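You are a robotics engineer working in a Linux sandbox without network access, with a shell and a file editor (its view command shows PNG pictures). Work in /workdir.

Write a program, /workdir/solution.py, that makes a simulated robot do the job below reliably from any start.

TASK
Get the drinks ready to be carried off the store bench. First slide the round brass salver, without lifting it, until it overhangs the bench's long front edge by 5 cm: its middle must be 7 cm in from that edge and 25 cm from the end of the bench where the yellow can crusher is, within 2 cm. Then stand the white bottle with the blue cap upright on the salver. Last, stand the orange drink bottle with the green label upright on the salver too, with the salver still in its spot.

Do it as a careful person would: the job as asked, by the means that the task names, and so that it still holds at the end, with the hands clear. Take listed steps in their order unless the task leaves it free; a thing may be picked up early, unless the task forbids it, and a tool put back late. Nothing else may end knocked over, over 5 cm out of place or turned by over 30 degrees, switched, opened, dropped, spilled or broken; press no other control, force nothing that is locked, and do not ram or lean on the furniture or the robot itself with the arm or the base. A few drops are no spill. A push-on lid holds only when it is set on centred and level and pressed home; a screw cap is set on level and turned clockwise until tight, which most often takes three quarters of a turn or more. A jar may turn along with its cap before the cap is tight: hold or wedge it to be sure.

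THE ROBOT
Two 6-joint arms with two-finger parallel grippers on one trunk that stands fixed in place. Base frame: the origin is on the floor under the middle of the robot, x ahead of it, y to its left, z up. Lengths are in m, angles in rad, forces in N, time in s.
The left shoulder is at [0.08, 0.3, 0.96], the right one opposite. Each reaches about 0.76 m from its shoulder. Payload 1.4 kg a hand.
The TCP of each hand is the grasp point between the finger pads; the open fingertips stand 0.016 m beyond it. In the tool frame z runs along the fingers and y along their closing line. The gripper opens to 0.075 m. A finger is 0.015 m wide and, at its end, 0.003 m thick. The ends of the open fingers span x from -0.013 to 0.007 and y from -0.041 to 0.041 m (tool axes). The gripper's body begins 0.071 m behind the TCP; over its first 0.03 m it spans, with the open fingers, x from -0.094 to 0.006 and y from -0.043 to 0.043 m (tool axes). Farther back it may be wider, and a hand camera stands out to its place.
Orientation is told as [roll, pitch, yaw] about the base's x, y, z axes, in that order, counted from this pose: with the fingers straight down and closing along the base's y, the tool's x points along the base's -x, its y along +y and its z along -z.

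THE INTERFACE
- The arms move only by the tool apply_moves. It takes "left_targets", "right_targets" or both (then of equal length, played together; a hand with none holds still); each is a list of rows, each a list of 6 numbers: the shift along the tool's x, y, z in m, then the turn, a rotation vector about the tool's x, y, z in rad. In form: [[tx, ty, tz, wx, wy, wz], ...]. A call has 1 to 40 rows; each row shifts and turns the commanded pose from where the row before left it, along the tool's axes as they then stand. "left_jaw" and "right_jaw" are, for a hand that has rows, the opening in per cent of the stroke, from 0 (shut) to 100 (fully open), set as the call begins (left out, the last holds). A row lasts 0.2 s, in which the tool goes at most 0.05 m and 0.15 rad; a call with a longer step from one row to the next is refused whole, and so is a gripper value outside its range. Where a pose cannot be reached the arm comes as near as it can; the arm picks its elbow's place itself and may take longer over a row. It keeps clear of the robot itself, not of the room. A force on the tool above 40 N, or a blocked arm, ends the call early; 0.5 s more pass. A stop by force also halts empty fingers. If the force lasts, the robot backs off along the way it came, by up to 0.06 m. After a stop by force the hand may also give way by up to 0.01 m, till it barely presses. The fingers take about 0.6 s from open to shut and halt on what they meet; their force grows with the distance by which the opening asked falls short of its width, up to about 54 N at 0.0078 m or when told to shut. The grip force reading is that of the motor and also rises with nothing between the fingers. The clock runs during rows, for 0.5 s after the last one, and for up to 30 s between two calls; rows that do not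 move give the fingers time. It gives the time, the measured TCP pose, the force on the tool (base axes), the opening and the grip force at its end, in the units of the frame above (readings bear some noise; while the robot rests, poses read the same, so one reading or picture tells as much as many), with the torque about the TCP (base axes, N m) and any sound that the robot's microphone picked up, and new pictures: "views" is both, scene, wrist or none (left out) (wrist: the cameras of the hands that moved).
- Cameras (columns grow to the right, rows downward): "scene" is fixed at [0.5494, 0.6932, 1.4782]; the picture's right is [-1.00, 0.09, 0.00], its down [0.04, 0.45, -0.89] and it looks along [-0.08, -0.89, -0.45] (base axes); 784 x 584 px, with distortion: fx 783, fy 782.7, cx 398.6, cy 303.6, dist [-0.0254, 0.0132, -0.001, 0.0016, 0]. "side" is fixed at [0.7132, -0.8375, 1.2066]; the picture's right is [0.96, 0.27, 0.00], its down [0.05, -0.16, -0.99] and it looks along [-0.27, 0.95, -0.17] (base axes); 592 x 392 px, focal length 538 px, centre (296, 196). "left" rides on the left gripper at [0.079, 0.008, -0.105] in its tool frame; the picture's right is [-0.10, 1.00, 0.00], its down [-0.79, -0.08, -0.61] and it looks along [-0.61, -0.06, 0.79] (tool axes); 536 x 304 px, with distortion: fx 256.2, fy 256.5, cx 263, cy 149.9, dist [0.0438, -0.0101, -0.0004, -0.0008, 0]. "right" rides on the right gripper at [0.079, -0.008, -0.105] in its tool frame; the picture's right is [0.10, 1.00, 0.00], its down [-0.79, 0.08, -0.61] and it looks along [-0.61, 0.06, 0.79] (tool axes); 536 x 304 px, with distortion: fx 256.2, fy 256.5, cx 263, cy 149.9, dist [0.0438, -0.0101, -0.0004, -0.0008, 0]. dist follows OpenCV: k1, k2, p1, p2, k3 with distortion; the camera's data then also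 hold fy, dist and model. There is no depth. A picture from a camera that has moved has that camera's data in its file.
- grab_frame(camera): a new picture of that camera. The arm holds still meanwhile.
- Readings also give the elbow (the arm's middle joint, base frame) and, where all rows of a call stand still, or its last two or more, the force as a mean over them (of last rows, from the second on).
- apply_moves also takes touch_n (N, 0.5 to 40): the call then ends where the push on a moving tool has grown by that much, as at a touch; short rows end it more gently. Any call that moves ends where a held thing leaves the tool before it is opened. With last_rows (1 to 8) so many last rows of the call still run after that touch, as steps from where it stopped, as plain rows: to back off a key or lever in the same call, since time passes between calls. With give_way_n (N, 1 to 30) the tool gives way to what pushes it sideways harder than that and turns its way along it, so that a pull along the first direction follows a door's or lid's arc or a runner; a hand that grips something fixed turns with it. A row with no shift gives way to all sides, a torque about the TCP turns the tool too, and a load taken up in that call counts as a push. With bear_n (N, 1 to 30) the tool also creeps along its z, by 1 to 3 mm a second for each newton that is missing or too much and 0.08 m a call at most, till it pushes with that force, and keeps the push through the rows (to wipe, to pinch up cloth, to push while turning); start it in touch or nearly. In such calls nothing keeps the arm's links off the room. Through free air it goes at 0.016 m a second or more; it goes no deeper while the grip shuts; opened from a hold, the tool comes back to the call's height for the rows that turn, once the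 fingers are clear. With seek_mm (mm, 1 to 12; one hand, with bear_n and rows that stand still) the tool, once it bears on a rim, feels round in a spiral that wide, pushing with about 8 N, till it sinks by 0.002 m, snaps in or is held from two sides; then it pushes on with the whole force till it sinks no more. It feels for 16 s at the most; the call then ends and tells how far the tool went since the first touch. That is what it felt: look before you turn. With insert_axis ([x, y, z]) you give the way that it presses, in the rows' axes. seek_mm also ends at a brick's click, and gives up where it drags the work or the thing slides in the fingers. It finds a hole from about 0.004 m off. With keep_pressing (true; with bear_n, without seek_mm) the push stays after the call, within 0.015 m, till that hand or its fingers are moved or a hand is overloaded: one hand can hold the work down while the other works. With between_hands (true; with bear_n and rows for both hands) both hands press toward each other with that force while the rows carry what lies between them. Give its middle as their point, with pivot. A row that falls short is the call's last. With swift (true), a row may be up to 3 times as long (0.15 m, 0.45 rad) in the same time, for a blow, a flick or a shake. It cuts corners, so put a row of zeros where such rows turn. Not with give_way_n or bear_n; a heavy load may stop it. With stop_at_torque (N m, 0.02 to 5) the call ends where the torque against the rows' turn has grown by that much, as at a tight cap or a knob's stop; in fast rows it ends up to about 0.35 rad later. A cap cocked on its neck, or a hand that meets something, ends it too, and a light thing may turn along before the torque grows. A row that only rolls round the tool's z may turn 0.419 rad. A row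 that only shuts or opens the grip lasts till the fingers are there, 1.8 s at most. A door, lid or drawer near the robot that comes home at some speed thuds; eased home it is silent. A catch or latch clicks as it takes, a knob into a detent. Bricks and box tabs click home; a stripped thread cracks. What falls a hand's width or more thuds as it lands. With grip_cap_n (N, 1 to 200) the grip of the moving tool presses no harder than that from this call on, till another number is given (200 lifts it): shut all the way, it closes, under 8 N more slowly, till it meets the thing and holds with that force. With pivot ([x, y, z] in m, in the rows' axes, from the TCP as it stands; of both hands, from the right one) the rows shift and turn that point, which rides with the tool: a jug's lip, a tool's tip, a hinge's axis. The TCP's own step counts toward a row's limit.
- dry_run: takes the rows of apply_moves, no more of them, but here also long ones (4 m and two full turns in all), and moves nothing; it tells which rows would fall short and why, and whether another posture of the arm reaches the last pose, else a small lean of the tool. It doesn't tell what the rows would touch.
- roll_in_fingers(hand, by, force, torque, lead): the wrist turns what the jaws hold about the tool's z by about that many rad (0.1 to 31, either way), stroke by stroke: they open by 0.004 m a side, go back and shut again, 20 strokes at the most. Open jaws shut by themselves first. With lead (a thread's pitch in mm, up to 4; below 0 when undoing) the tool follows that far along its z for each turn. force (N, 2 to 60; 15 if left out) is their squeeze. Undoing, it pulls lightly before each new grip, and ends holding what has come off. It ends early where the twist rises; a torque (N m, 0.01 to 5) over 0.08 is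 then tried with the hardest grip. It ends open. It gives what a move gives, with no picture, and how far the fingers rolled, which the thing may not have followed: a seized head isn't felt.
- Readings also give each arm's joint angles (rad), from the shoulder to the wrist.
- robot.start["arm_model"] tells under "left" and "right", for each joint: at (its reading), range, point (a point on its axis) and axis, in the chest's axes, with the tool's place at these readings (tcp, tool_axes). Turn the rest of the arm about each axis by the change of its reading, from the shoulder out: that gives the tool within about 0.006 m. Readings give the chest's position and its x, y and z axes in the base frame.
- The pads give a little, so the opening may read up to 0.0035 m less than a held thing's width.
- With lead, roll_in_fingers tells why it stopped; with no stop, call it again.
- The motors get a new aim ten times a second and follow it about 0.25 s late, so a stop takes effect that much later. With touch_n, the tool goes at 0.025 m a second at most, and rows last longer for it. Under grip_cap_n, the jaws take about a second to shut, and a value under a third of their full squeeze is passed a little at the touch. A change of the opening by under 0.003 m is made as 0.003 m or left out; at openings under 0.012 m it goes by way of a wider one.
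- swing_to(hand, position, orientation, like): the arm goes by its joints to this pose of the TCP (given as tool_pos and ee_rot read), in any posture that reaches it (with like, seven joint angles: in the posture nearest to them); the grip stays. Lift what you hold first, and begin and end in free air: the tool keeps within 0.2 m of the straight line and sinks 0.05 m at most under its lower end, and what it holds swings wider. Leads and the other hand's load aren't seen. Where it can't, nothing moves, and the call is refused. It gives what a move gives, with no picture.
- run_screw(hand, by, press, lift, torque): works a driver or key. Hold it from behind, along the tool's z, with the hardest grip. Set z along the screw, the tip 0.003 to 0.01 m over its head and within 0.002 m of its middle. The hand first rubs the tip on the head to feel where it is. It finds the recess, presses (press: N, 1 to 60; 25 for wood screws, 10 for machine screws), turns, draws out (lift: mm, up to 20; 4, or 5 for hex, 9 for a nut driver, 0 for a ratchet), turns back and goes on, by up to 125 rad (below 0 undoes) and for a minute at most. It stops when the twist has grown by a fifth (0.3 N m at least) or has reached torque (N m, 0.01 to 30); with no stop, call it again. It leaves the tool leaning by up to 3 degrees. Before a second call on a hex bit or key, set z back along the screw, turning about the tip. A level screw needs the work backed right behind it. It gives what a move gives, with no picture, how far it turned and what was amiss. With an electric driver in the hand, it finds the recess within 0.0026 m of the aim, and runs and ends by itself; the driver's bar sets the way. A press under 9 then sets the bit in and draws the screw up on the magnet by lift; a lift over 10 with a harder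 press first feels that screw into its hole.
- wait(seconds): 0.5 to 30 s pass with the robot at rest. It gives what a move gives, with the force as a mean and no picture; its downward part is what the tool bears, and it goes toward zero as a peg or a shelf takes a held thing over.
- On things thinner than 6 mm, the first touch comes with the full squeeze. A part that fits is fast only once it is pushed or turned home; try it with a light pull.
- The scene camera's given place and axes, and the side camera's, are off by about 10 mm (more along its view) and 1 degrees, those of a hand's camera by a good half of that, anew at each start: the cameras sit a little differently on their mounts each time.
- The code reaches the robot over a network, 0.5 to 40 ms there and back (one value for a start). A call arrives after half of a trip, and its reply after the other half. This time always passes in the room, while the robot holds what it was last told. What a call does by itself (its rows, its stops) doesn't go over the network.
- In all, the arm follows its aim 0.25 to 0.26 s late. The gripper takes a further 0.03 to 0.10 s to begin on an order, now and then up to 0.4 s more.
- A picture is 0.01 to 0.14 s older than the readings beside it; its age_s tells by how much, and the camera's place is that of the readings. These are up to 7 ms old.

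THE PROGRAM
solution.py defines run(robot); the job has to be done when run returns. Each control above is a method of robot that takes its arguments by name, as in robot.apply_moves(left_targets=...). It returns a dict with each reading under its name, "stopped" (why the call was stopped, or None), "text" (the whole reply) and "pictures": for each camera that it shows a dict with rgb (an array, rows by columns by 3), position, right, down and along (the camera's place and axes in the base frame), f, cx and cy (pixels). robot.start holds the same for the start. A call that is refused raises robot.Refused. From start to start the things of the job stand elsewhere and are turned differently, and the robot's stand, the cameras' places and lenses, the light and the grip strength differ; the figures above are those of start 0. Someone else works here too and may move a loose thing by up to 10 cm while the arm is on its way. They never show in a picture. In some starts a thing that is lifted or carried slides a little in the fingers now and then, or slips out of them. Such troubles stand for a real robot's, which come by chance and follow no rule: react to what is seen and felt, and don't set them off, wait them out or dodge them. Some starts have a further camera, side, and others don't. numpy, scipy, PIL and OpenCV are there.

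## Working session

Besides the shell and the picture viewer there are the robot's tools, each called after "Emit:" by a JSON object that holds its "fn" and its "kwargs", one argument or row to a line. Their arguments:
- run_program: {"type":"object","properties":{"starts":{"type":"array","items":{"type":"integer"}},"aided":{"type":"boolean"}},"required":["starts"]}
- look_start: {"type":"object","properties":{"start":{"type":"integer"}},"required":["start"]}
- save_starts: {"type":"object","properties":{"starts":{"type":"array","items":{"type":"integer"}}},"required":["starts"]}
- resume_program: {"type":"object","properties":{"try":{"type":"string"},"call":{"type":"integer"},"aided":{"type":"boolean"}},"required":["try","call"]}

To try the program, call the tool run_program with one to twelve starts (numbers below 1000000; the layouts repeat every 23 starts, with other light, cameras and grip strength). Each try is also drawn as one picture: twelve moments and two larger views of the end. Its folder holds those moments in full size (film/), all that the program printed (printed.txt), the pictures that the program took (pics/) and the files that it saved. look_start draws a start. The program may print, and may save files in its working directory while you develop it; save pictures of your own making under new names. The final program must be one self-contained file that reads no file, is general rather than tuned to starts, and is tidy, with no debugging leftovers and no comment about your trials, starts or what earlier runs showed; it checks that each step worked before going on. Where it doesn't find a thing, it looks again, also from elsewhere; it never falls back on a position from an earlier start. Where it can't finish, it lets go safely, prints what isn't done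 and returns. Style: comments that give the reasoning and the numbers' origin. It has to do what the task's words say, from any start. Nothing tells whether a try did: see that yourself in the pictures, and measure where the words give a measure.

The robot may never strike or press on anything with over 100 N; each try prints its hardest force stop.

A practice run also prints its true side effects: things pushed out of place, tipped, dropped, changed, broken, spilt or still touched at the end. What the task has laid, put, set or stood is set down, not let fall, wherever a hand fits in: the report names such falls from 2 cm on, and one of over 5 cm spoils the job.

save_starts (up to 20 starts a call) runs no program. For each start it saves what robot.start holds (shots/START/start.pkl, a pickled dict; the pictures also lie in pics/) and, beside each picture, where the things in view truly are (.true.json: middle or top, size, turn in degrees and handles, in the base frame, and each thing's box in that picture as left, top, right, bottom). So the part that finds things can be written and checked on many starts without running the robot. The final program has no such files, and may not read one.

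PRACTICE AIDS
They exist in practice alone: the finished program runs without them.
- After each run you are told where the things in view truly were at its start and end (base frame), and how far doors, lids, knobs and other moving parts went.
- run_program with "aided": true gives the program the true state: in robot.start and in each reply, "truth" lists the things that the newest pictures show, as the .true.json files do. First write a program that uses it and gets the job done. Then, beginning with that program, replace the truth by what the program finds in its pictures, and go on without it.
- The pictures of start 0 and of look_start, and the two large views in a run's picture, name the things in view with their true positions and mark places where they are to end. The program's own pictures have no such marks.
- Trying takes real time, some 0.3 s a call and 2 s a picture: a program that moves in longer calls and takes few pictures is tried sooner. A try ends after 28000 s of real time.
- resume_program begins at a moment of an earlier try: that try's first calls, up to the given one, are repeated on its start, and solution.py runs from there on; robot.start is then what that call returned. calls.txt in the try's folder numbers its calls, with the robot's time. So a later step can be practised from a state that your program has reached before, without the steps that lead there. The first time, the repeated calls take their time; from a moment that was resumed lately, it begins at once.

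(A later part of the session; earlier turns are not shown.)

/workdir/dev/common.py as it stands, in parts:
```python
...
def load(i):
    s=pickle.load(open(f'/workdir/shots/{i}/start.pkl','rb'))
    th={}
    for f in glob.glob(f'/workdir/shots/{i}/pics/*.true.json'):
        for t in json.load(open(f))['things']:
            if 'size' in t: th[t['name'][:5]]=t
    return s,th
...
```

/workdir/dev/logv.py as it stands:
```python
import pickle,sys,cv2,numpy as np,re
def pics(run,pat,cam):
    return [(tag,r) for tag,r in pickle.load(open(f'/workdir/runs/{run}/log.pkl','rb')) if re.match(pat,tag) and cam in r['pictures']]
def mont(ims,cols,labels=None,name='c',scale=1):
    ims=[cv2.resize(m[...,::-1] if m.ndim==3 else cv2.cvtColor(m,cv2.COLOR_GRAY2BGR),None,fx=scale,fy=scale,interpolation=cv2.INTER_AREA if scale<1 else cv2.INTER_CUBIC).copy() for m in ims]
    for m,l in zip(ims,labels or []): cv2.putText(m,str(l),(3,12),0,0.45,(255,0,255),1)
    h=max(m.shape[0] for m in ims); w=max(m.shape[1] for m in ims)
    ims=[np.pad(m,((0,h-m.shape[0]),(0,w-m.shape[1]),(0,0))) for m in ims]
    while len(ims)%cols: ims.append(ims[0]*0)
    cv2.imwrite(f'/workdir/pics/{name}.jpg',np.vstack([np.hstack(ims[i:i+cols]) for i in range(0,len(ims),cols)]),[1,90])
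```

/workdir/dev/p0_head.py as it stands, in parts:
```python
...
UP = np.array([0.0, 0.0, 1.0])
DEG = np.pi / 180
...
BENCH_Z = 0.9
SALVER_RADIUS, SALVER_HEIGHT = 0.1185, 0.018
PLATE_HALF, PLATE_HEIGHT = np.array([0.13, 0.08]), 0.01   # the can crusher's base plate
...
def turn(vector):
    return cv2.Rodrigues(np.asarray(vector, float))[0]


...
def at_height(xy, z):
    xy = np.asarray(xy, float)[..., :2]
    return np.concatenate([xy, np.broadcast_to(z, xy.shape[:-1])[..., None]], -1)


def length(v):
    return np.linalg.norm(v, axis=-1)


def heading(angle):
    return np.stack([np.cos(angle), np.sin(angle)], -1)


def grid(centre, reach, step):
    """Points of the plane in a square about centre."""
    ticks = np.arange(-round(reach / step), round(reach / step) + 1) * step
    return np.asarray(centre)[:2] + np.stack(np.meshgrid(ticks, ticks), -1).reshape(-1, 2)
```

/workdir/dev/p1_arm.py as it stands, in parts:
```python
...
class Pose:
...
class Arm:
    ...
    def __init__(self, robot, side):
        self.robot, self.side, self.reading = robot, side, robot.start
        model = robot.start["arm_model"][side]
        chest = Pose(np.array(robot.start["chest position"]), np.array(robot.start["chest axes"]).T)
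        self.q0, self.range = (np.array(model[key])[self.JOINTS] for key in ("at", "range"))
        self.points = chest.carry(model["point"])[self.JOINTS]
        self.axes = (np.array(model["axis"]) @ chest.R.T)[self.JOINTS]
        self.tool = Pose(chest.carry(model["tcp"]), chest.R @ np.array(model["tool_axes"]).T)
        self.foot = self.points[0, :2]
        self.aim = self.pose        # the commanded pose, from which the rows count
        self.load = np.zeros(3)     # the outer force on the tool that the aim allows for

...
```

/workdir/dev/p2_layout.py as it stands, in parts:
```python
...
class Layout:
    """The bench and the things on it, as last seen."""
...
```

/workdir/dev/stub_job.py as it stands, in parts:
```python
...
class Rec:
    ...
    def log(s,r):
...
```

View /workdir/pics/c.jpg

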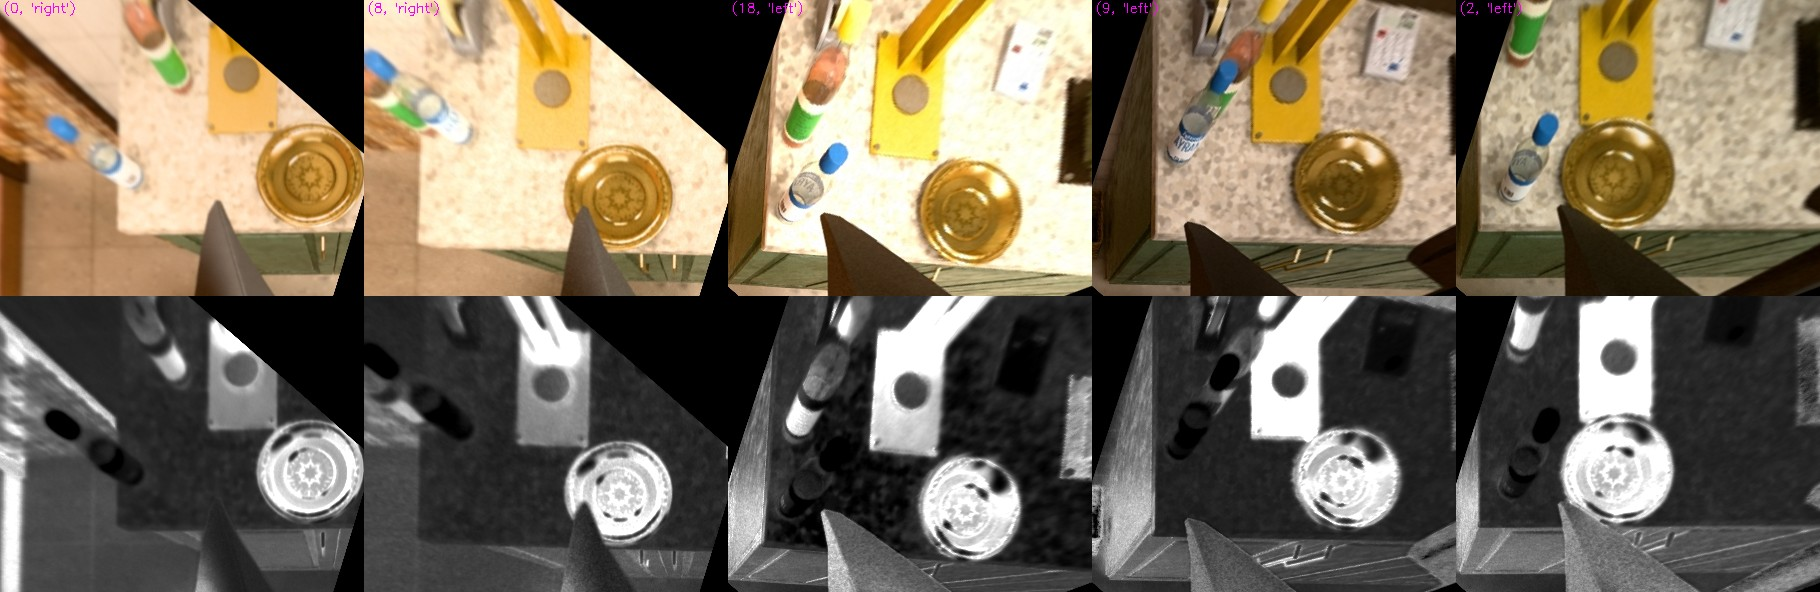

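```bash
cd /workdir/dev; cat > p3_see.py <<'E'
# ---------------------------------------------------------------------------------- pictures

class View:
    """A picture and its camera. Things are told by their contrast with what is right beside them,
    in a colour ratio, so that brightness, colour cast and haze matter little."""

    def __init__(self, picture, fixed, fix=None):
        self.given = Pose(np.array(picture["position"], float),
                          np.array([picture["right"], picture["down"], picture["along"]], float).T)
        self.focal = np.array([picture["f"], picture.get("fy", picture["f"])])
        self.centre = np.array([picture["cx"], picture["cy"]])
        self.dist = np.array(picture.get("dist", np.zeros(5)), float)
        # How far the given place and axes may be off, as the robot's description tells.
        self.doubt = np.repeat([0.01, 1 * DEG] if fixed else [0.01, 3 * DEG], 3)
        self.fix = np.zeros(6) if fix is None else fix.copy()   # the correction: a shift and a turn
        r, g, b = cv2.split(cv2.GaussianBlur(np.float32(picture["rgb"]), (0, 0), 0.7))

        def excess(a, over):
            return (a - over) / (a + over + 60)   # the 60 keeps the grain of dark parts down

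        self.maps = {"yellow": excess(np.minimum(r, g), b), "blue": np.maximum(excess(b, r), 0),
                     "green": np.maximum(excess(g, np.maximum(r, b)), 0),
                     "pale": b / np.percentile(b, 85)}   # the bench is bluer than floor, wall and cabinet

    def camera(self, fix=None):
        fix = self.fix if fix is None else fix
        return Pose(self.given.p + fix[:3], turn(fix[3:]) @ self.given.R)

    def rays(self, points):
        camera = self.camera()
        return (points - camera.p) @ camera.R

    def pixels(self, points):
        rays = self.rays(points)
        depth = np.maximum(rays[..., 2], 1e-3)
        x, y = np.clip(rays[..., 0] / depth, -1.5, 1.5), np.clip(rays[..., 1] / depth, -1.5, 1.5)
        k1, k2, p1, p2, k3 = self.dist
        r2 = x * x + y * y
        scale = 1 + r2 * (k1 + r2 * (k2 + r2 * k3))
        bent = np.stack([x * scale + 2 * p1 * x * y + p2 * (r2 + 2 * x * x),
                         y * scale + 2 * p2 * x * y + p1 * (r2 + 2 * y * y)], -1)
        return bent * self.focal + self.centre

    def read(self, colour, points):
        """The map's values where these points show; nan outside the picture."""
        pixels = np.float32(self.pixels(points)).reshape(-1, 1, 2)
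        values = [cv2.remap(self.maps[colour], pixels[k:k + 30000], None, cv2.INTER_LINEAR, borderValue=np.nan)
                  for k in range(0, len(pixels), 30000)]   # remap takes 32767 rows at most
        return np.concatenate(values).reshape(points.shape[:-1])

    def contrast(self, colour, points, normals, margin):
        """From -1 to 1: how clearly the colour ends at these points, going along the normals."""
        step = self.read(colour, points - margin * normals) - self.read(colour, points + margin * normals)
        return np.tanh(np.nan_to_num(step) / CLEAR_STEP[colour])


CLEAR_STEP = {"yellow": 0.15, "blue": 0.2, "green": 0.15, "pale": 0.3}


@dataclass
class Outline:
    """Points of a flat thing's edge, from its anchor in the layout, with their outward normals."""
    anchor: str
    colour: str
    points: np.ndarray
    normals: np.ndarray
    top: float      # heights over the bench at which the outline shows: on the side facing
    bottom: float   # away from a camera, and on the side facing it

    def seen_from(self, view, anchor, yaw):
        axes = heading(np.array([yaw, yaw + np.pi / 2]))
        points, normals = np.asarray(anchor)[..., None, :] + self.points @ axes, self.normals @ axes
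        facing = np.sum((view.camera().p[:2] - points) * normals, -1) > 0
        return at_height(points, BENCH_Z + np.where(facing, self.bottom, self.top)), at_height(normals, 0.0)


def straight(start, end, count):
    """Points of an edge that has its thing on the left, and their normals."""
    along = np.subtract(end, start) / length(np.subtract(end, start))
    return np.linspace(start, end, count), np.tile([along[1], -along[0]], (count, 1))


def circle(radius, count, centre=(0, 0)):
    """Points of a circle and their normals; a negative radius makes it a hole."""
    normals = heading(np.arange(count) * 2 * np.pi / count)
    return centre + radius * normals, normals


def plate_edges():
    """The plate's front, its sides as far as the post leaves them in view, and its grey anvil."""
    x, y = PLATE_HALF
    parts = [straight((-x, y - 0.025), (-x, 0.025 - y), 9), circle(-ANVIL[0], 14, (ANVIL[1], 0)),
             straight((0.025 - x, -y), (0.06, -y), 12), straight((0.06, y), (0.025 - x, y), 12)]
    return [np.concatenate(column) for column in zip(*parts)]


ANVIL = 0.042, 0.0
SALVER = Outline("salver", "yellow", *circle(SALVER_RADIUS, 56), 0.017, 0.012)
PLATE = Outline("plate", "yellow", *plate_edges(), PLATE_HEIGHT, 0.003)
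FRONT = Outline("corner", "pale", *straight((0, -0.015), (0, -0.55), 40), 0.0, -0.028)
END = Outline("corner", "pale", *straight((0.36, 0), (0.015, 0), 36), 0.0, -0.005)


def outline_score(view, outline, anchors, yaw, margin):
    return view.contrast(outline.colour, *outline.seen_from(view, anchors, yaw), margin).mean(-1)


def search(score, centre, reach):
    """The point within reach of centre with the best score(points, margin), and that score."""
    for step, margin in (0.016, 0.02), (0.004, 0.012):
        points = grid(centre, reach, step)
        scores = score(points, margin)
        centre, reach = points[scores.argmax()], 1.5 * step
    return centre, scores.max()


def align(view, layout):
    """Turns and shifts a camera over the bench till it shows salver and plate where the layout has them."""
    tries = []
    for yaw in np.arange(-9, 10, 3) * DEG:
        arm = view.given.p - at_height(layout.salver, BENCH_Z)
        view.fix = np.r_[turn(yaw * UP) @ arm - arm, yaw * UP]
        shift, score = search(lambda shifts, margin: sum(
            outline_score(view, outline, getattr(layout, outline.anchor) + shifts, layout.yaw, margin)
            for outline in (SALVER, PLATE)) / 2, (0, 0), 0.16)
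        tries.append((score, view.fix - np.r_[shift, np.zeros(4)]))
    score, view.fix = max(tries, key=lambda entry: entry[0])
    return score


def trace(view, outline, layout, window):
    """Where the picture shows the outline, within window of where the layout has it: the indices of
    the points found, their rays, their heights and how far each may be off on the bench."""
    points, normals = outline.seen_from(view, getattr(layout, outline.anchor), layout.yaw)
    across = np.arange(-window - 0.003, window + 0.0031, 0.0005)
    values = view.read(outline.colour, points[:, None] + across[:, None] * normals[:, None])
    falls = np.nan_to_num(values[:, :-12] + values[:, 3:-9] - values[:, 9:-3] - values[:, 12:]) / 2
    best = falls.argmax(1)
    found = np.flatnonzero((falls.max(1) > 0.25 * CLEAR_STEP[outline.colour]) & (best > 0)
                           & (best < falls.shape[1] - 1) & np.isfinite(values).all(1))
    edge = points + across[6 + best, None] * normals
    tangent = view.pixels(edge + 0.001 * np.cross(UP, normals)) - view.pixels(edge)
    outward = view.pixels(edge + 0.001 * normals) - view.pixels(edge)
    area = np.abs(tangent[:, 0] * outward[:, 1] - tangent[:, 1] * outward[:, 0])
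    pixel = 0.001 * length(tangent)[found] / area[found]
    return found, view.rays(edge[found]), edge[found, 2], np.hypot(pixel, 0.0015)


def adjust(views, outlines, layout, window):
    """Fits the cameras and the layout together to the traced outlines. The known sizes of salver
    and plate take out the cameras' errors, which alone would be 2 to 6 cm on the bench. Gives, for
    each view and outline, the share of the outline that is found where the fit has it."""
    anchors = sorted({outline.anchor for outline in outlines})
    traces = [(k, outline, trace(view, outline, layout, window))
              for k, view in enumerate(views) for outline in outlines]
    doubt = np.r_[np.concatenate([view.doubt for view in views]), YAWDOUBT]

    def misses(x):
        cameras = [view.camera(fix) for view, fix in zip(views, x[:len(doubt) - 1].reshape(-1, 6))]
        where = dict(zip(anchors, x[len(doubt):].reshape(-1, 2)))
        axes = heading(x[len(doubt) - 1] + np.array([0, np.pi / 2]))
        for k, outline, (found, rays, heights, spread) in traces:
            rays = rays @ cameras[k].R.T
            hits = cameras[k].p[:2] + rays[:, :2] * ((heights - cameras[k].p[2]) / rays[:, 2])[:, None]
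            off = (hits - where[outline.anchor]) @ axes.T - outline.points[found]
            yield np.sum(off * outline.normals[found], -1) / spread

    def residuals(x):
        miss = np.concatenate(list(misses(x)))
        # Cauchy's loss for the points, as some lie on a finger's or a bottle's edge instead.
        return np.r_[np.sign(miss) * np.sqrt(np.log1p(miss ** 2)), x[:len(doubt)] / doubt, (x - start) / 0.3]

    start = np.concatenate([view.fix for view in views] + [[layout.yaw]] + [getattr(layout, a) for a in anchors])
    x = least_squares(residuals, start, method="lm", x_scale=0.01, ftol=1e-4).x
    for view, fix in zip(views, x[:len(doubt) - 1].reshape(-1, 6)):
        view.fix = fix
    layout.yaw = x[len(doubt) - 1]
    for anchor, xy in zip(anchors, x[len(doubt):].reshape(-1, 2)):
        setattr(layout, anchor, xy)
    shares = [np.sum(np.abs(miss) < 1.5) / len(outline.points) for miss, (_, outline, _) in zip(misses(x), traces)]
    return np.reshape(shares, (len(views), len(outlines)))


YAWDOUBT = 1 * DEG


def find_corner(views, layout):
    """The edges are the lines, before the crusher's plate and beyond it, at which the pale top ends
    in all views alike; lines on floor and wall fall elsewhere in each view."""
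    corner = layout.plate - np.array([0.3, 0.25]) @ layout.inward   # only a place to search from
    for _ in range(2):
        for outline, inward, half in zip((FRONT, END), layout.inward, PLATE_HALF):
            depths = np.arange(half + 0.03, 0.55, 0.003)
            corners = corner + np.outer((layout.plate - corner) @ inward - depths, inward)
            scores = sum(outline_score(view, outline, corners, layout.yaw, 0.008) for view in views)
            corner = corners[scores.argmax()]
    return corner


E
cat > ev.py <<'E'
import sys,glob,pickle,time,re
exec(''.join(open(f).read() for f in ('p0_head.py','p1_arm.py','p2_layout.py','p3_see.py')))
from logv import mont
np.set_printoptions(precision=2,suppress=True,linewidth=220)
CORNER={0:(.39,.2),2:(.39,.35),8:(.34,.3),4:(.44,.25),9:(.39,.25),11:(.39,.3),14:(.34,.3),15:(.39,.35),18:(.34,.3),21:(.39,.25),6:(.39,.25),12:(.39,.25),17:(.44,.15),16:(.39,.3),1:(.39,.3)}
def groups(run):
    out=[]
    for tag,r in pickle.load(open(run+'/log.pkl','rb')):
        if not r.get('pictures'): continue
        if not out or out[-1][0]!=tag or any(c in out[-1][1] for c in r['pictures']): out.append((tag,{},{}))
        out[-1][1].update(r['pictures']); out[-1][2].update({t['name'][:5]:t for t in r.get('truth',[])})
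    return out
def draw(v,lay,outlines,pic):
    m=cv2.resize(pic['rgb'],None,fx=2,fy=2,interpolation=cv2.INTER_CUBIC)
    for o in outlines:
        for u in v.pixels(o.seen_from(v,getattr(lay,o.anchor),lay.yaw)[0]): cv2.circle(m,tuple(np.int32(np.round(u*2+.5))),1,(255,0,0),-1)
    return m
def first(P,cams=('scene','left','right')):
    views=[View(P[c],c in('scene','side')) for c in cams]; lay=Layout()
    c=[[search(lambda pts,m:outline_score(v,o,pts,0,m),(0.6,-0.05),0.36) for o in (SALVER,PLATE)] for v in views]
    b=max(c,key=lambda e:min(e[0][1],e[1][1])); lay.salver,lay.plate=b[0][0],b[1][0]
    al=[align(v,lay) for v in views]
    for w in (0.02,0.012,0.008): adjust(views,(SALVER,PLATE),lay,w)
    lay.corner=find_corner(views,lay)
    for w in (0.015,0.01,0.008): sh=adjust(views,(SALVER,PLATE,FRONT,END),lay,w)
    return views,lay,sh,np.array([[e[1] for e in x] for x in c]).ravel(),np.array(al)
if __name__=='__main__':
  keep=[]
  for run in sorted(glob.glob('../runs/008*')):
    st=int(run.split('start')[1])
    for tag,P,T in groups(run):
        if tag not in('survey','slid','end'): continue
        t=time.time(); views,lay,sh,sc,al=first(P)
        sv=np.array(T['brass']['centre'][:2]); co=np.array(CORNER[st%23])
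        print(st,tag,'rel',((lay.salver-lay.corner)@lay.inward.T*[1,-1]-(sv-co)).round(3)*1000,'abs',(lay.salver-sv).round(3)*1000,'yaw %.1f'%(lay.yaw/DEG),sc,al,sh.ravel().round(1),'%.1fs'%(time.time()-t))
        keep.append((st,tag,P,T,[v.fix for v in views],vars(lay)))
  pickle.dump(keep,open('keep.pkl','wb'))
E
python3 ev.py
```

```text
0 survey rel [-12.   1.] abs [13.  0.] yaw 0.5 [0.72 0.71 0.66 0.76 0.6  0.62] [0.72 0.71 0.59] [0.7 0.7 0.8 0.  0.7 0.9 0.8 1.  0.6 0.7 0.9 0.7] 0.8s
11 survey rel [-10.  -3.] abs [-3. -1.] yaw 0.2 [0.97 1.   0.85 0.81 0.85 0.93] [0.98 0.83 0.81] [0.6 0.9 0.8 0.7 0.8 0.7 0.8 0.6 0.7 0.8 0.8 0.7] 1.1s
11 slid rel [-7. -2.] abs [6. 2.] yaw 0.0 [0.97 1.   0.84 0.83 0.77 0.97] [0.99 0.84 0.84] [0.4 0.9 0.7 0.7 0.8 0.6 0.6 0.6 0.8 0.8 0.6 0.7] 0.9s
11 slid rel [-11.   1.] abs [-7.  1.] yaw 0.1 [0.97 1.   0.77 0.83 0.79 0.98] [0.99 0.79 0.84] [0.6 0.9 0.6 0.7 0.6 0.7 0.6 0.6 0.8 1.  0.5 0.6] 1.0s
11 end rel [-10.  -0.] abs [-7.  2.] yaw 0.2 [0.94 1.   0.75 0.99 0.72 0.98] [0.97 0.86 0.81] [0.5 0.9 0.5 0.9 0.6 0.6 0.6 0.9 0.7 1.  0.6 0.9] 1.0s
14 survey rel [-9. -2.] abs [ 8. -1.] yaw 0.3 [0.86 0.99 0.69 0.73 0.67 0.97] [0.93 0.71 0.82] [0.9 0.8 0.8 0.7 0.8 0.6 0.6 1.  0.7 0.8 0.7 0.8] 0.7s
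14 slid rel [-11.  -3.] abs [ 1. -2.] yaw 0.4 [0.79 1.   0.67 0.76 0.81 1.  ] [0.89 0.71 0.9 ] [0.7 0.9 0.6 0.7 0.6 0.7 0.6 1.  0.7 0.9 0.4 0.8] 0.7s
14 slid rel [-12.  -5.] abs [-2. -2.] yaw 0.4 [0.77 1.   0.65 0.76 0.78 1.  ] [0.88 0.7  0.89] [0.6 0.9 0.5 0.7 0.6 0.7 0.6 1.  0.7 0.8 0.4 0.8] 0.8s
14 end rel [-10.  -3.] abs [-1.  1.] yaw 0.4 [0.72 1.   0.54 0.96 0.71 1.  ] [0.86 0.74 0.85] [0.5 0.9 0.5 0.6 0.6 0.7 0.6 1.  0.6 0.9 0.4 0.9] 0.7s
15 survey rel [-11.  -2.] abs [-2.  5.] yaw 0.6 [0.8  0.97 0.56 0.87 0.73 0.84] [0.88 0.71 0.8 ] [0.7 0.6 0.7 0.8 0.6 0.7 0.8 0.6 0.7 0.9 0.8 0.7] 0.7s
15 slid rel [-11.  -1.] abs [-3.  7.] yaw 0.6 [0.96 0.99 0.6  0.97 0.82 0.99] [0.98 0.77 0.89] [0.6 0.7 0.6 0.8 0.6 0.7 0.7 0.6 0.7 0.9 0.6 0.8] 0.8s
15 slid rel [-11.  -2.] abs [-5.  5.] yaw 0.6 [0.96 0.99 0.6  0.97 0.83 0.99] [0.98 0.77 0.89] [0.7 0.7 0.6 0.8 0.6 0.7 0.6 0.6 0.7 0.9 0.6 0.7] 0.7s
15 end rel [-11.  -0.] abs [-4.  7.] yaw 0.4 [0.82 0.99 0.51 0.93 0.79 0.99] [0.91 0.71 0.89] [0.7 0.6 0.6 0.8 0.5 0.7 0.6 0.6 0.6 0.9 0.5 0.9] 0.8s
18 survey rel [-10.  -3.] abs [-2.  3.] yaw -0.9 [0.94 1.   0.83 0.92 0.75 0.9 ] [0.97 0.87 0.83] [0.5 0.9 0.8 0.6 0.9 0.9 0.6 0.7 0.7 0.9 0.8 0.6] 0.8s
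18 slid rel [-11.   3.] abs [-2.  3.] yaw -0.7 [0.98 1.   0.61 0.97 0.84 0.98] [0.99 0.79 0.89] [0.6 0.9 0.6 0.5 0.5 0.8 0.6 0.8 0.6 0.9 0.5 0.6] 0.7s
18 slid rel [-11.   3.] abs [-2.  7.] yaw -0.8 [0.98 1.   0.64 0.97 0.89 0.99] [0.99 0.8  0.92] [0.5 0.9 0.6 0.5 0.5 0.7 0.6 0.9 0.6 0.9 0.4 0.5] 0.6s
18 end rel [-11.  -1.] abs [0. 6.] yaw -0.7 [0.8  1.   0.47 0.97 0.72 0.99] [0.9  0.75 0.85] [0.4 0.9 0.6 1.  0.4 0.7 0.6 1.  0.5 1.  0.5 0.9] 0.7s
2 survey rel [-10.  -3.] abs [6. 1.] yaw -0.5 [0.69 0.98 0.59 0.98 0.66 0.81] [0.83 0.76 0.55] [0.6 0.8 0.7 0.9 0.8 0.7 0.8 0.6 0.7 0.9 0.8 0.9] 0.6s
21 survey rel [-6. -1.] abs [18.  3.] yaw -0.2 [0.86 0.78 0.74 0.66 0.77 0.52] [0.82 0.61 0.61] [0.7 0.7 0.6 0.6 0.8 0.6 0.9 1.  0.7 0.6 0.9 0.7] 0.7s
21 slid rel [-5. -3.] abs [25. 10.] yaw -0.0 [0.84 0.94 0.69 0.82 0.85 0.86] [0.88 0.72 0.86] [0.6 0.9 0.5 0.5 0.6 0.7 0.6 1.  0.8 0.7 0.6 0.8] 0.7s
21 slid rel [-6. -3.] abs [22. 10.] yaw -0.2 [0.83 0.94 0.69 0.82 0.85 0.87] [0.88 0.72 0.86] [0.6 0.8 0.5 0.6 0.6 0.7 0.6 1.  0.8 0.7 0.6 0.8] 0.7s
21 end rel [-7. -3.] abs [17.  8.] yaw -0.4 [0.73 0.94 0.75 0.82 0.68 0.88] [0.77 0.79 0.75] [0.6 0.8 0.6 0.6 0.6 0.7 0.6 1.  0.5 0.7 0.6 0.8] 0.7s
29 survey rel [-10.   1.] abs [-7. -5.] yaw 0.0 [0.96 1.   0.61 0.71 0.69 0.99] [0.98 0.66 0.83] [0.6 0.6 0.7 0.6 0.9 0.7 0.7 1.  0.6 0.8 0.8 0.7] 0.7s
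29 slid rel [-12.   2.] abs [-10.  -3.] yaw -0.2 [0.96 1.   0.75 0.73 0.84 0.99] [0.98 0.73 0.91] [0.6 0.6 0.6 0.7 0.7 0.7 0.6 1.  0.7 0.7 0.6 0.6] 0.7s
29 slid rel [-11.   1.] abs [-8. -2.] yaw -0.1 [0.97 1.   0.71 0.74 0.86 0.99] [0.98 0.71 0.92] [0.6 0.7 0.6 0.7 0.8 0.6 0.6 1.  0.7 0.7 0.6 0.6] 0.7s
29 end rel [-9. -9.] abs [-4. 12.] yaw 0.4 [0.8  1.   0.66 0.92 0.73 0.99] [0.9  0.8  0.84] [0.4 0.9 0.5 1.  0.6 0.7 0.6 0.8 0.6 0.9 0.5 0.7] 0.7s
35 survey rel [-9. -1.] abs [5. 3.] yaw 0.3 [0.97 0.96 0.65 0.85 0.78 0.55] [0.97 0.7  0.66] [0.7 0.9 0.9 0.7 0.7 0.9 0.8 0.9 0.6 0.7 0.9 0.8] 0.7s
35 slid rel [-7. -1.] abs [14.  9.] yaw 0.1 [0.98 0.96 0.78 0.9  0.66 0.72] [0.97 0.81 0.67] [0.6 0.8 0.6 0.8 0.9 0.8 0.6 1.  0.7 0.7 0.6 0.8] 0.7s
35 slid rel [-11.   1.] abs [2. 5.] yaw 0.1 [0.97 0.96 0.7  0.9  0.67 0.74] [0.97 0.78 0.67] [0.7 0.9 0.6 0.8 0.7 0.9 0.5 0.9 0.7 0.7 0.7 0.8] 0.6s
35 end rel [-10.   0.] abs [4. 7.] yaw -0.0 [0.84 0.97 0.66 0.9  0.56 0.74] [0.9  0.75 0.62] [0.6 0.9 0.6 0.9 0.5 0.8 0.5 1.  0.6 0.7 0.6 0.8] 0.7s
4 survey rel [-9.  2.] abs [19. -0.] yaw 0.5 [0.75 0.99 0.73 0.69 0.73 0.75] [0.87 0.7  0.74] [0.9 0.9 0.7 0.5 0.8 0.5 1.  1.  0.8 0.7 0.9 0.8] 1.0s
4 slid rel [-8.  0.] abs [25.  2.] yaw 0.4 [0.83 1.   0.85 0.73 0.82 0.78] [0.91 0.75 0.79] [0.8 0.9 0.5 0.7 0.8 0.6 0.7 1.  0.7 0.7 0.7 0.8] 1.0s
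4 slid rel [-5. -1.] abs [35. -1.] yaw 0.6 [0.82 1.   0.87 0.72 0.86 0.78] [0.91 0.76 0.81] [0.7 0.9 0.5 0.7 0.8 0.6 0.7 1.  0.9 0.6 0.6 0.8] 1.1s
4 end rel [-9. -3.] abs [22.  0.] yaw -0.6 [0.67 1.   0.61 0.99 0.71 0.78] [0.81 0.77 0.74] [0.5 0.9 0.4 0.6 0.4 0.9 0.4 1.  0.6 0.7 0.5 0.8] 0.8s
8 survey rel [-10.  -5.] abs [-0. -3.] yaw -0.2 [0.67 0.89 0.74 0.78 0.8  0.79] [0.78 0.75 0.79] [0.4 0.7 0.8 0.6 0.8 0.8 0.7 0.7 0.7 0.8 0.8 0.7] 0.7s
9 survey rel [-10.  -1.] abs [13.  8.] yaw 0.2 [0.52 0.91 0.73 0.96 0.73 0.95] [0.74 0.85 0.82] [0.6 0.7 0.1 0.3 0.9 0.9 0.8 0.9 0.8 0.8 0.9 0.7] 0.8s
9 slid rel [-10.   1.] abs [11.  5.] yaw -0.0 [0.56 0.87 0.73 0.97 0.78 0.99] [0.6  0.84 0.89] [0.5 0.7 0.2 0.4 0.8 0.8 0.5 1.  0.8 1.  0.7 0.8] 0.7s
9 slid rel [-9.  0.] abs [15.  2.] yaw 0.0 [0.55 0.89 0.76 0.97 0.8  1.  ] [0.61 0.86 0.9 ] [0.4 0.7 0.2 0.2 0.8 0.9 0.5 1.  0.8 1.  0.6 0.8] 0.8s
9 end rel [-10.   1.] abs [7. 4.] yaw -0.1 [0.55 0.89 0.63 0.99 0.65 1.  ] [0.54 0.8  0.82] [0.3 0.7 0.2 0.4 0.5 0.8 0.5 1.  0.6 1.  0.6 0.8] 0.7s
```

```bash
cd /workdir/dev; cat > cal.py <<'E'
from ev import *
from scipy.sparse import lil_matrix
keep=[k for k in pickle.load(open('keep.pkl','rb')) if k[1]!='end']
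D=[]
for st,tag,P,T,fx,lv in keep:
    lay=Layout(); vars(lay).update(lv)
    for c,f in zip(('scene','left','right'),fx):
        v=View(P[c],c=='scene',f)
        D.append((v,c,np.array(T['brass']['centre'][:2]),np.array(CORNER[st%23]),[trace(v,o,lay,0.012) for o in (SALVER,PLATE,FRONT,END)])); v.maps=None
names='sr st sb px py phy ar ax pb fo fb eo eb'.split()
g0=np.array([0,.017,.012,.35,-.3,0,0,0,.003,0,-.028,0,-.005]); G=len(g0)
def one(g,fix,d):
    v,c,sv,co,trs=d; cam=v.camera(fix); out=[]; p=dict(zip(names,g))
    for o,(found,rays,h,sp) in zip((SALVER,PLATE,FRONT,END),trs):
        facing=np.isclose(h,BENCH_Z+o.bottom); n=o.normals[found]; pts=o.points[found].copy()
        if o is SALVER: a=sv; z=np.where(facing,p['sb'],p['st']); off=p['sr']
        if o is PLATE:
            a=co+[p['px'],p['py']]; anv=(found>=9)&(found<23); z=np.where(facing&~anv,p['pb'],0.01); off=np.where(anv,-p['ar'],np.where(found>=23,p['phy'],0)); pts[anv,0]+=p['ax']
        if o is FRONT: a=co; z=np.where(facing,p['fb'],0); off=p['fo']
        if o is END: a=co; z=np.where(facing,p['eb'],0); off=p['eo']
        r=rays@cam.R.T; hit=cam.p[:2]+r[:,:2]*((BENCH_Z+z-cam.p[2])/r[:,2])[:,None]
        out.append((np.sum((hit-a-pts)*n,-1)-off,sp,found,facing))
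    return out
def res(x):
    R=[]
    for i,d in enumerate(D):
        f=x[G+6*i:G+6*i+6]; m=np.concatenate([e[0]/e[1] for e in one(x[:G],f,d)])
        R.append(np.r_[np.sign(m)*np.sqrt(np.log1p(m*m)),f/d[0].doubt])
    return R
x0=np.concatenate([g0]+[d[0].fix for d in D]); R=res(x0); S=lil_matrix((sum(map(len,R)),len(x0)),dtype=int); k=0
for i,r in enumerate(R): S[k:k+len(r),:G]=1; S[k:k+len(r),G+6*i:G+6*i+6]=1; k+=len(r)
x=least_squares(lambda x:np.concatenate(res(x)),x0,jac_sparsity=S,x_scale='jac',max_nfev=60).x
print(dict(zip(names,(x[:G]*1000).round(1).tolist())))
for c in ('scene','left','right'):
    F=np.array([x[G+6*i:G+6*i+6] for i,d in enumerate(D) if d[1]==c])*np.repeat([1000,57.3],3); print(c,F.mean(0),F.std(0))
    O=[one(x[:G],x[G+6*i:G+6*i+6],d) for i,d in enumerate(D) if d[1]==c]
    for j,n in enumerate('SPFE'):
        m=np.concatenate([o[j][0] for o in O])*1000; print('  ',n,np.percentile(m,[5,25,50,75,95]).round(1),end='')
    m=np.concatenate([o[0][0] for o in O])*1000; f=np.concatenate([o[0][2] for o in O]); print('\n   salver by angle',np.array([np.median(m[f//7==k]) for k in range(8)]).round(1))
pickle.dump(x[G:].reshape(-1,3,6),open('truefix.pkl','wb'))
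E
python3 cal.py; python3 -c "
from ev import *
keep=pickle.load(open('keep.pkl','rb'))
st,tag,P,T,fx,lv=keep[3]; lay=Layout(); vars(lay).update(lv); ims=[]
for c,f in zip(('scene','left','right'),fx):
    v=View(P[c],c=='scene',f); m=draw(v,lay,(SALVER,PLATE,FRONT,END),P[c]); u=(v.pixels(at_height(lay.salver+[0.05,0.08],0.9))*2).astype(int)
    ims.append(m[max(0,u[1]-280):u[1]+280,max(0,u[0]-300):u[0]+300])
mont(ims,3)
"
```

```text
{'sr': -1.2, 'st': 15.8, 'sb': 13.1, 'px': 362.4, 'py': -300.7, 'phy': -3.4, 'ar': -2.8, 'ax': -0.8, 'pb': 1.5, 'fo': -12.4, 'fb': -34.0, 'eo': -2.8, 'eb': 4.5}
scene [-0.81  1.81 -4.6   0.36 -0.03 -0.16] [7.38 6.46 5.08 0.44 0.66 0.82]
   S [-8.8 -2.9  0.5  1.8  5.3]   P [-4.4 -0.8  0.1  0.8  1.9]   F [-7.5 -0.6 -0.1  0.4  6. ]   E [-6.9 -0.8 -0.2  0.5  5.4]
   salver by angle [-0.8 -2.3  1.   0.8 -1.6 -0.7  1.1  1.4]
left [-3.71 -8.89 -2.25 -1.01  0.7   0.96] [4.47 4.24 8.07 1.58 1.71 1.27]
   S [-7.9 -3.3  0.   1.7  4. ]   P [-6.  -2.6 -1.1  0.3  4.2]   F [-4.2 -0.5  0.   0.5  2. ]   E [-2.6 -0.9  0.2  0.7  9. ]
   salver by angle [-3.4  0.8  1.4 -7.  -1.2  1.4  0.1 -0.5]
right [-2.6   1.07 -3.38 -0.57  0.56  0.14] [7.09 5.79 8.19 2.16 1.36 0.9 ]
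   S [-8.7 -4.2 -0.5  0.6  2.5]   P [-2.8 -0.8  0.2  1.2  3.3]   F [-6.4 -0.5  0.1  0.7  1.9]   E [-3.4 -0.8  0.2  1.3  6.3]
   salver by angle [-3.3 -0.1 -0.  -6.9 -6.4 -0.7 -0.1  0.5]
```

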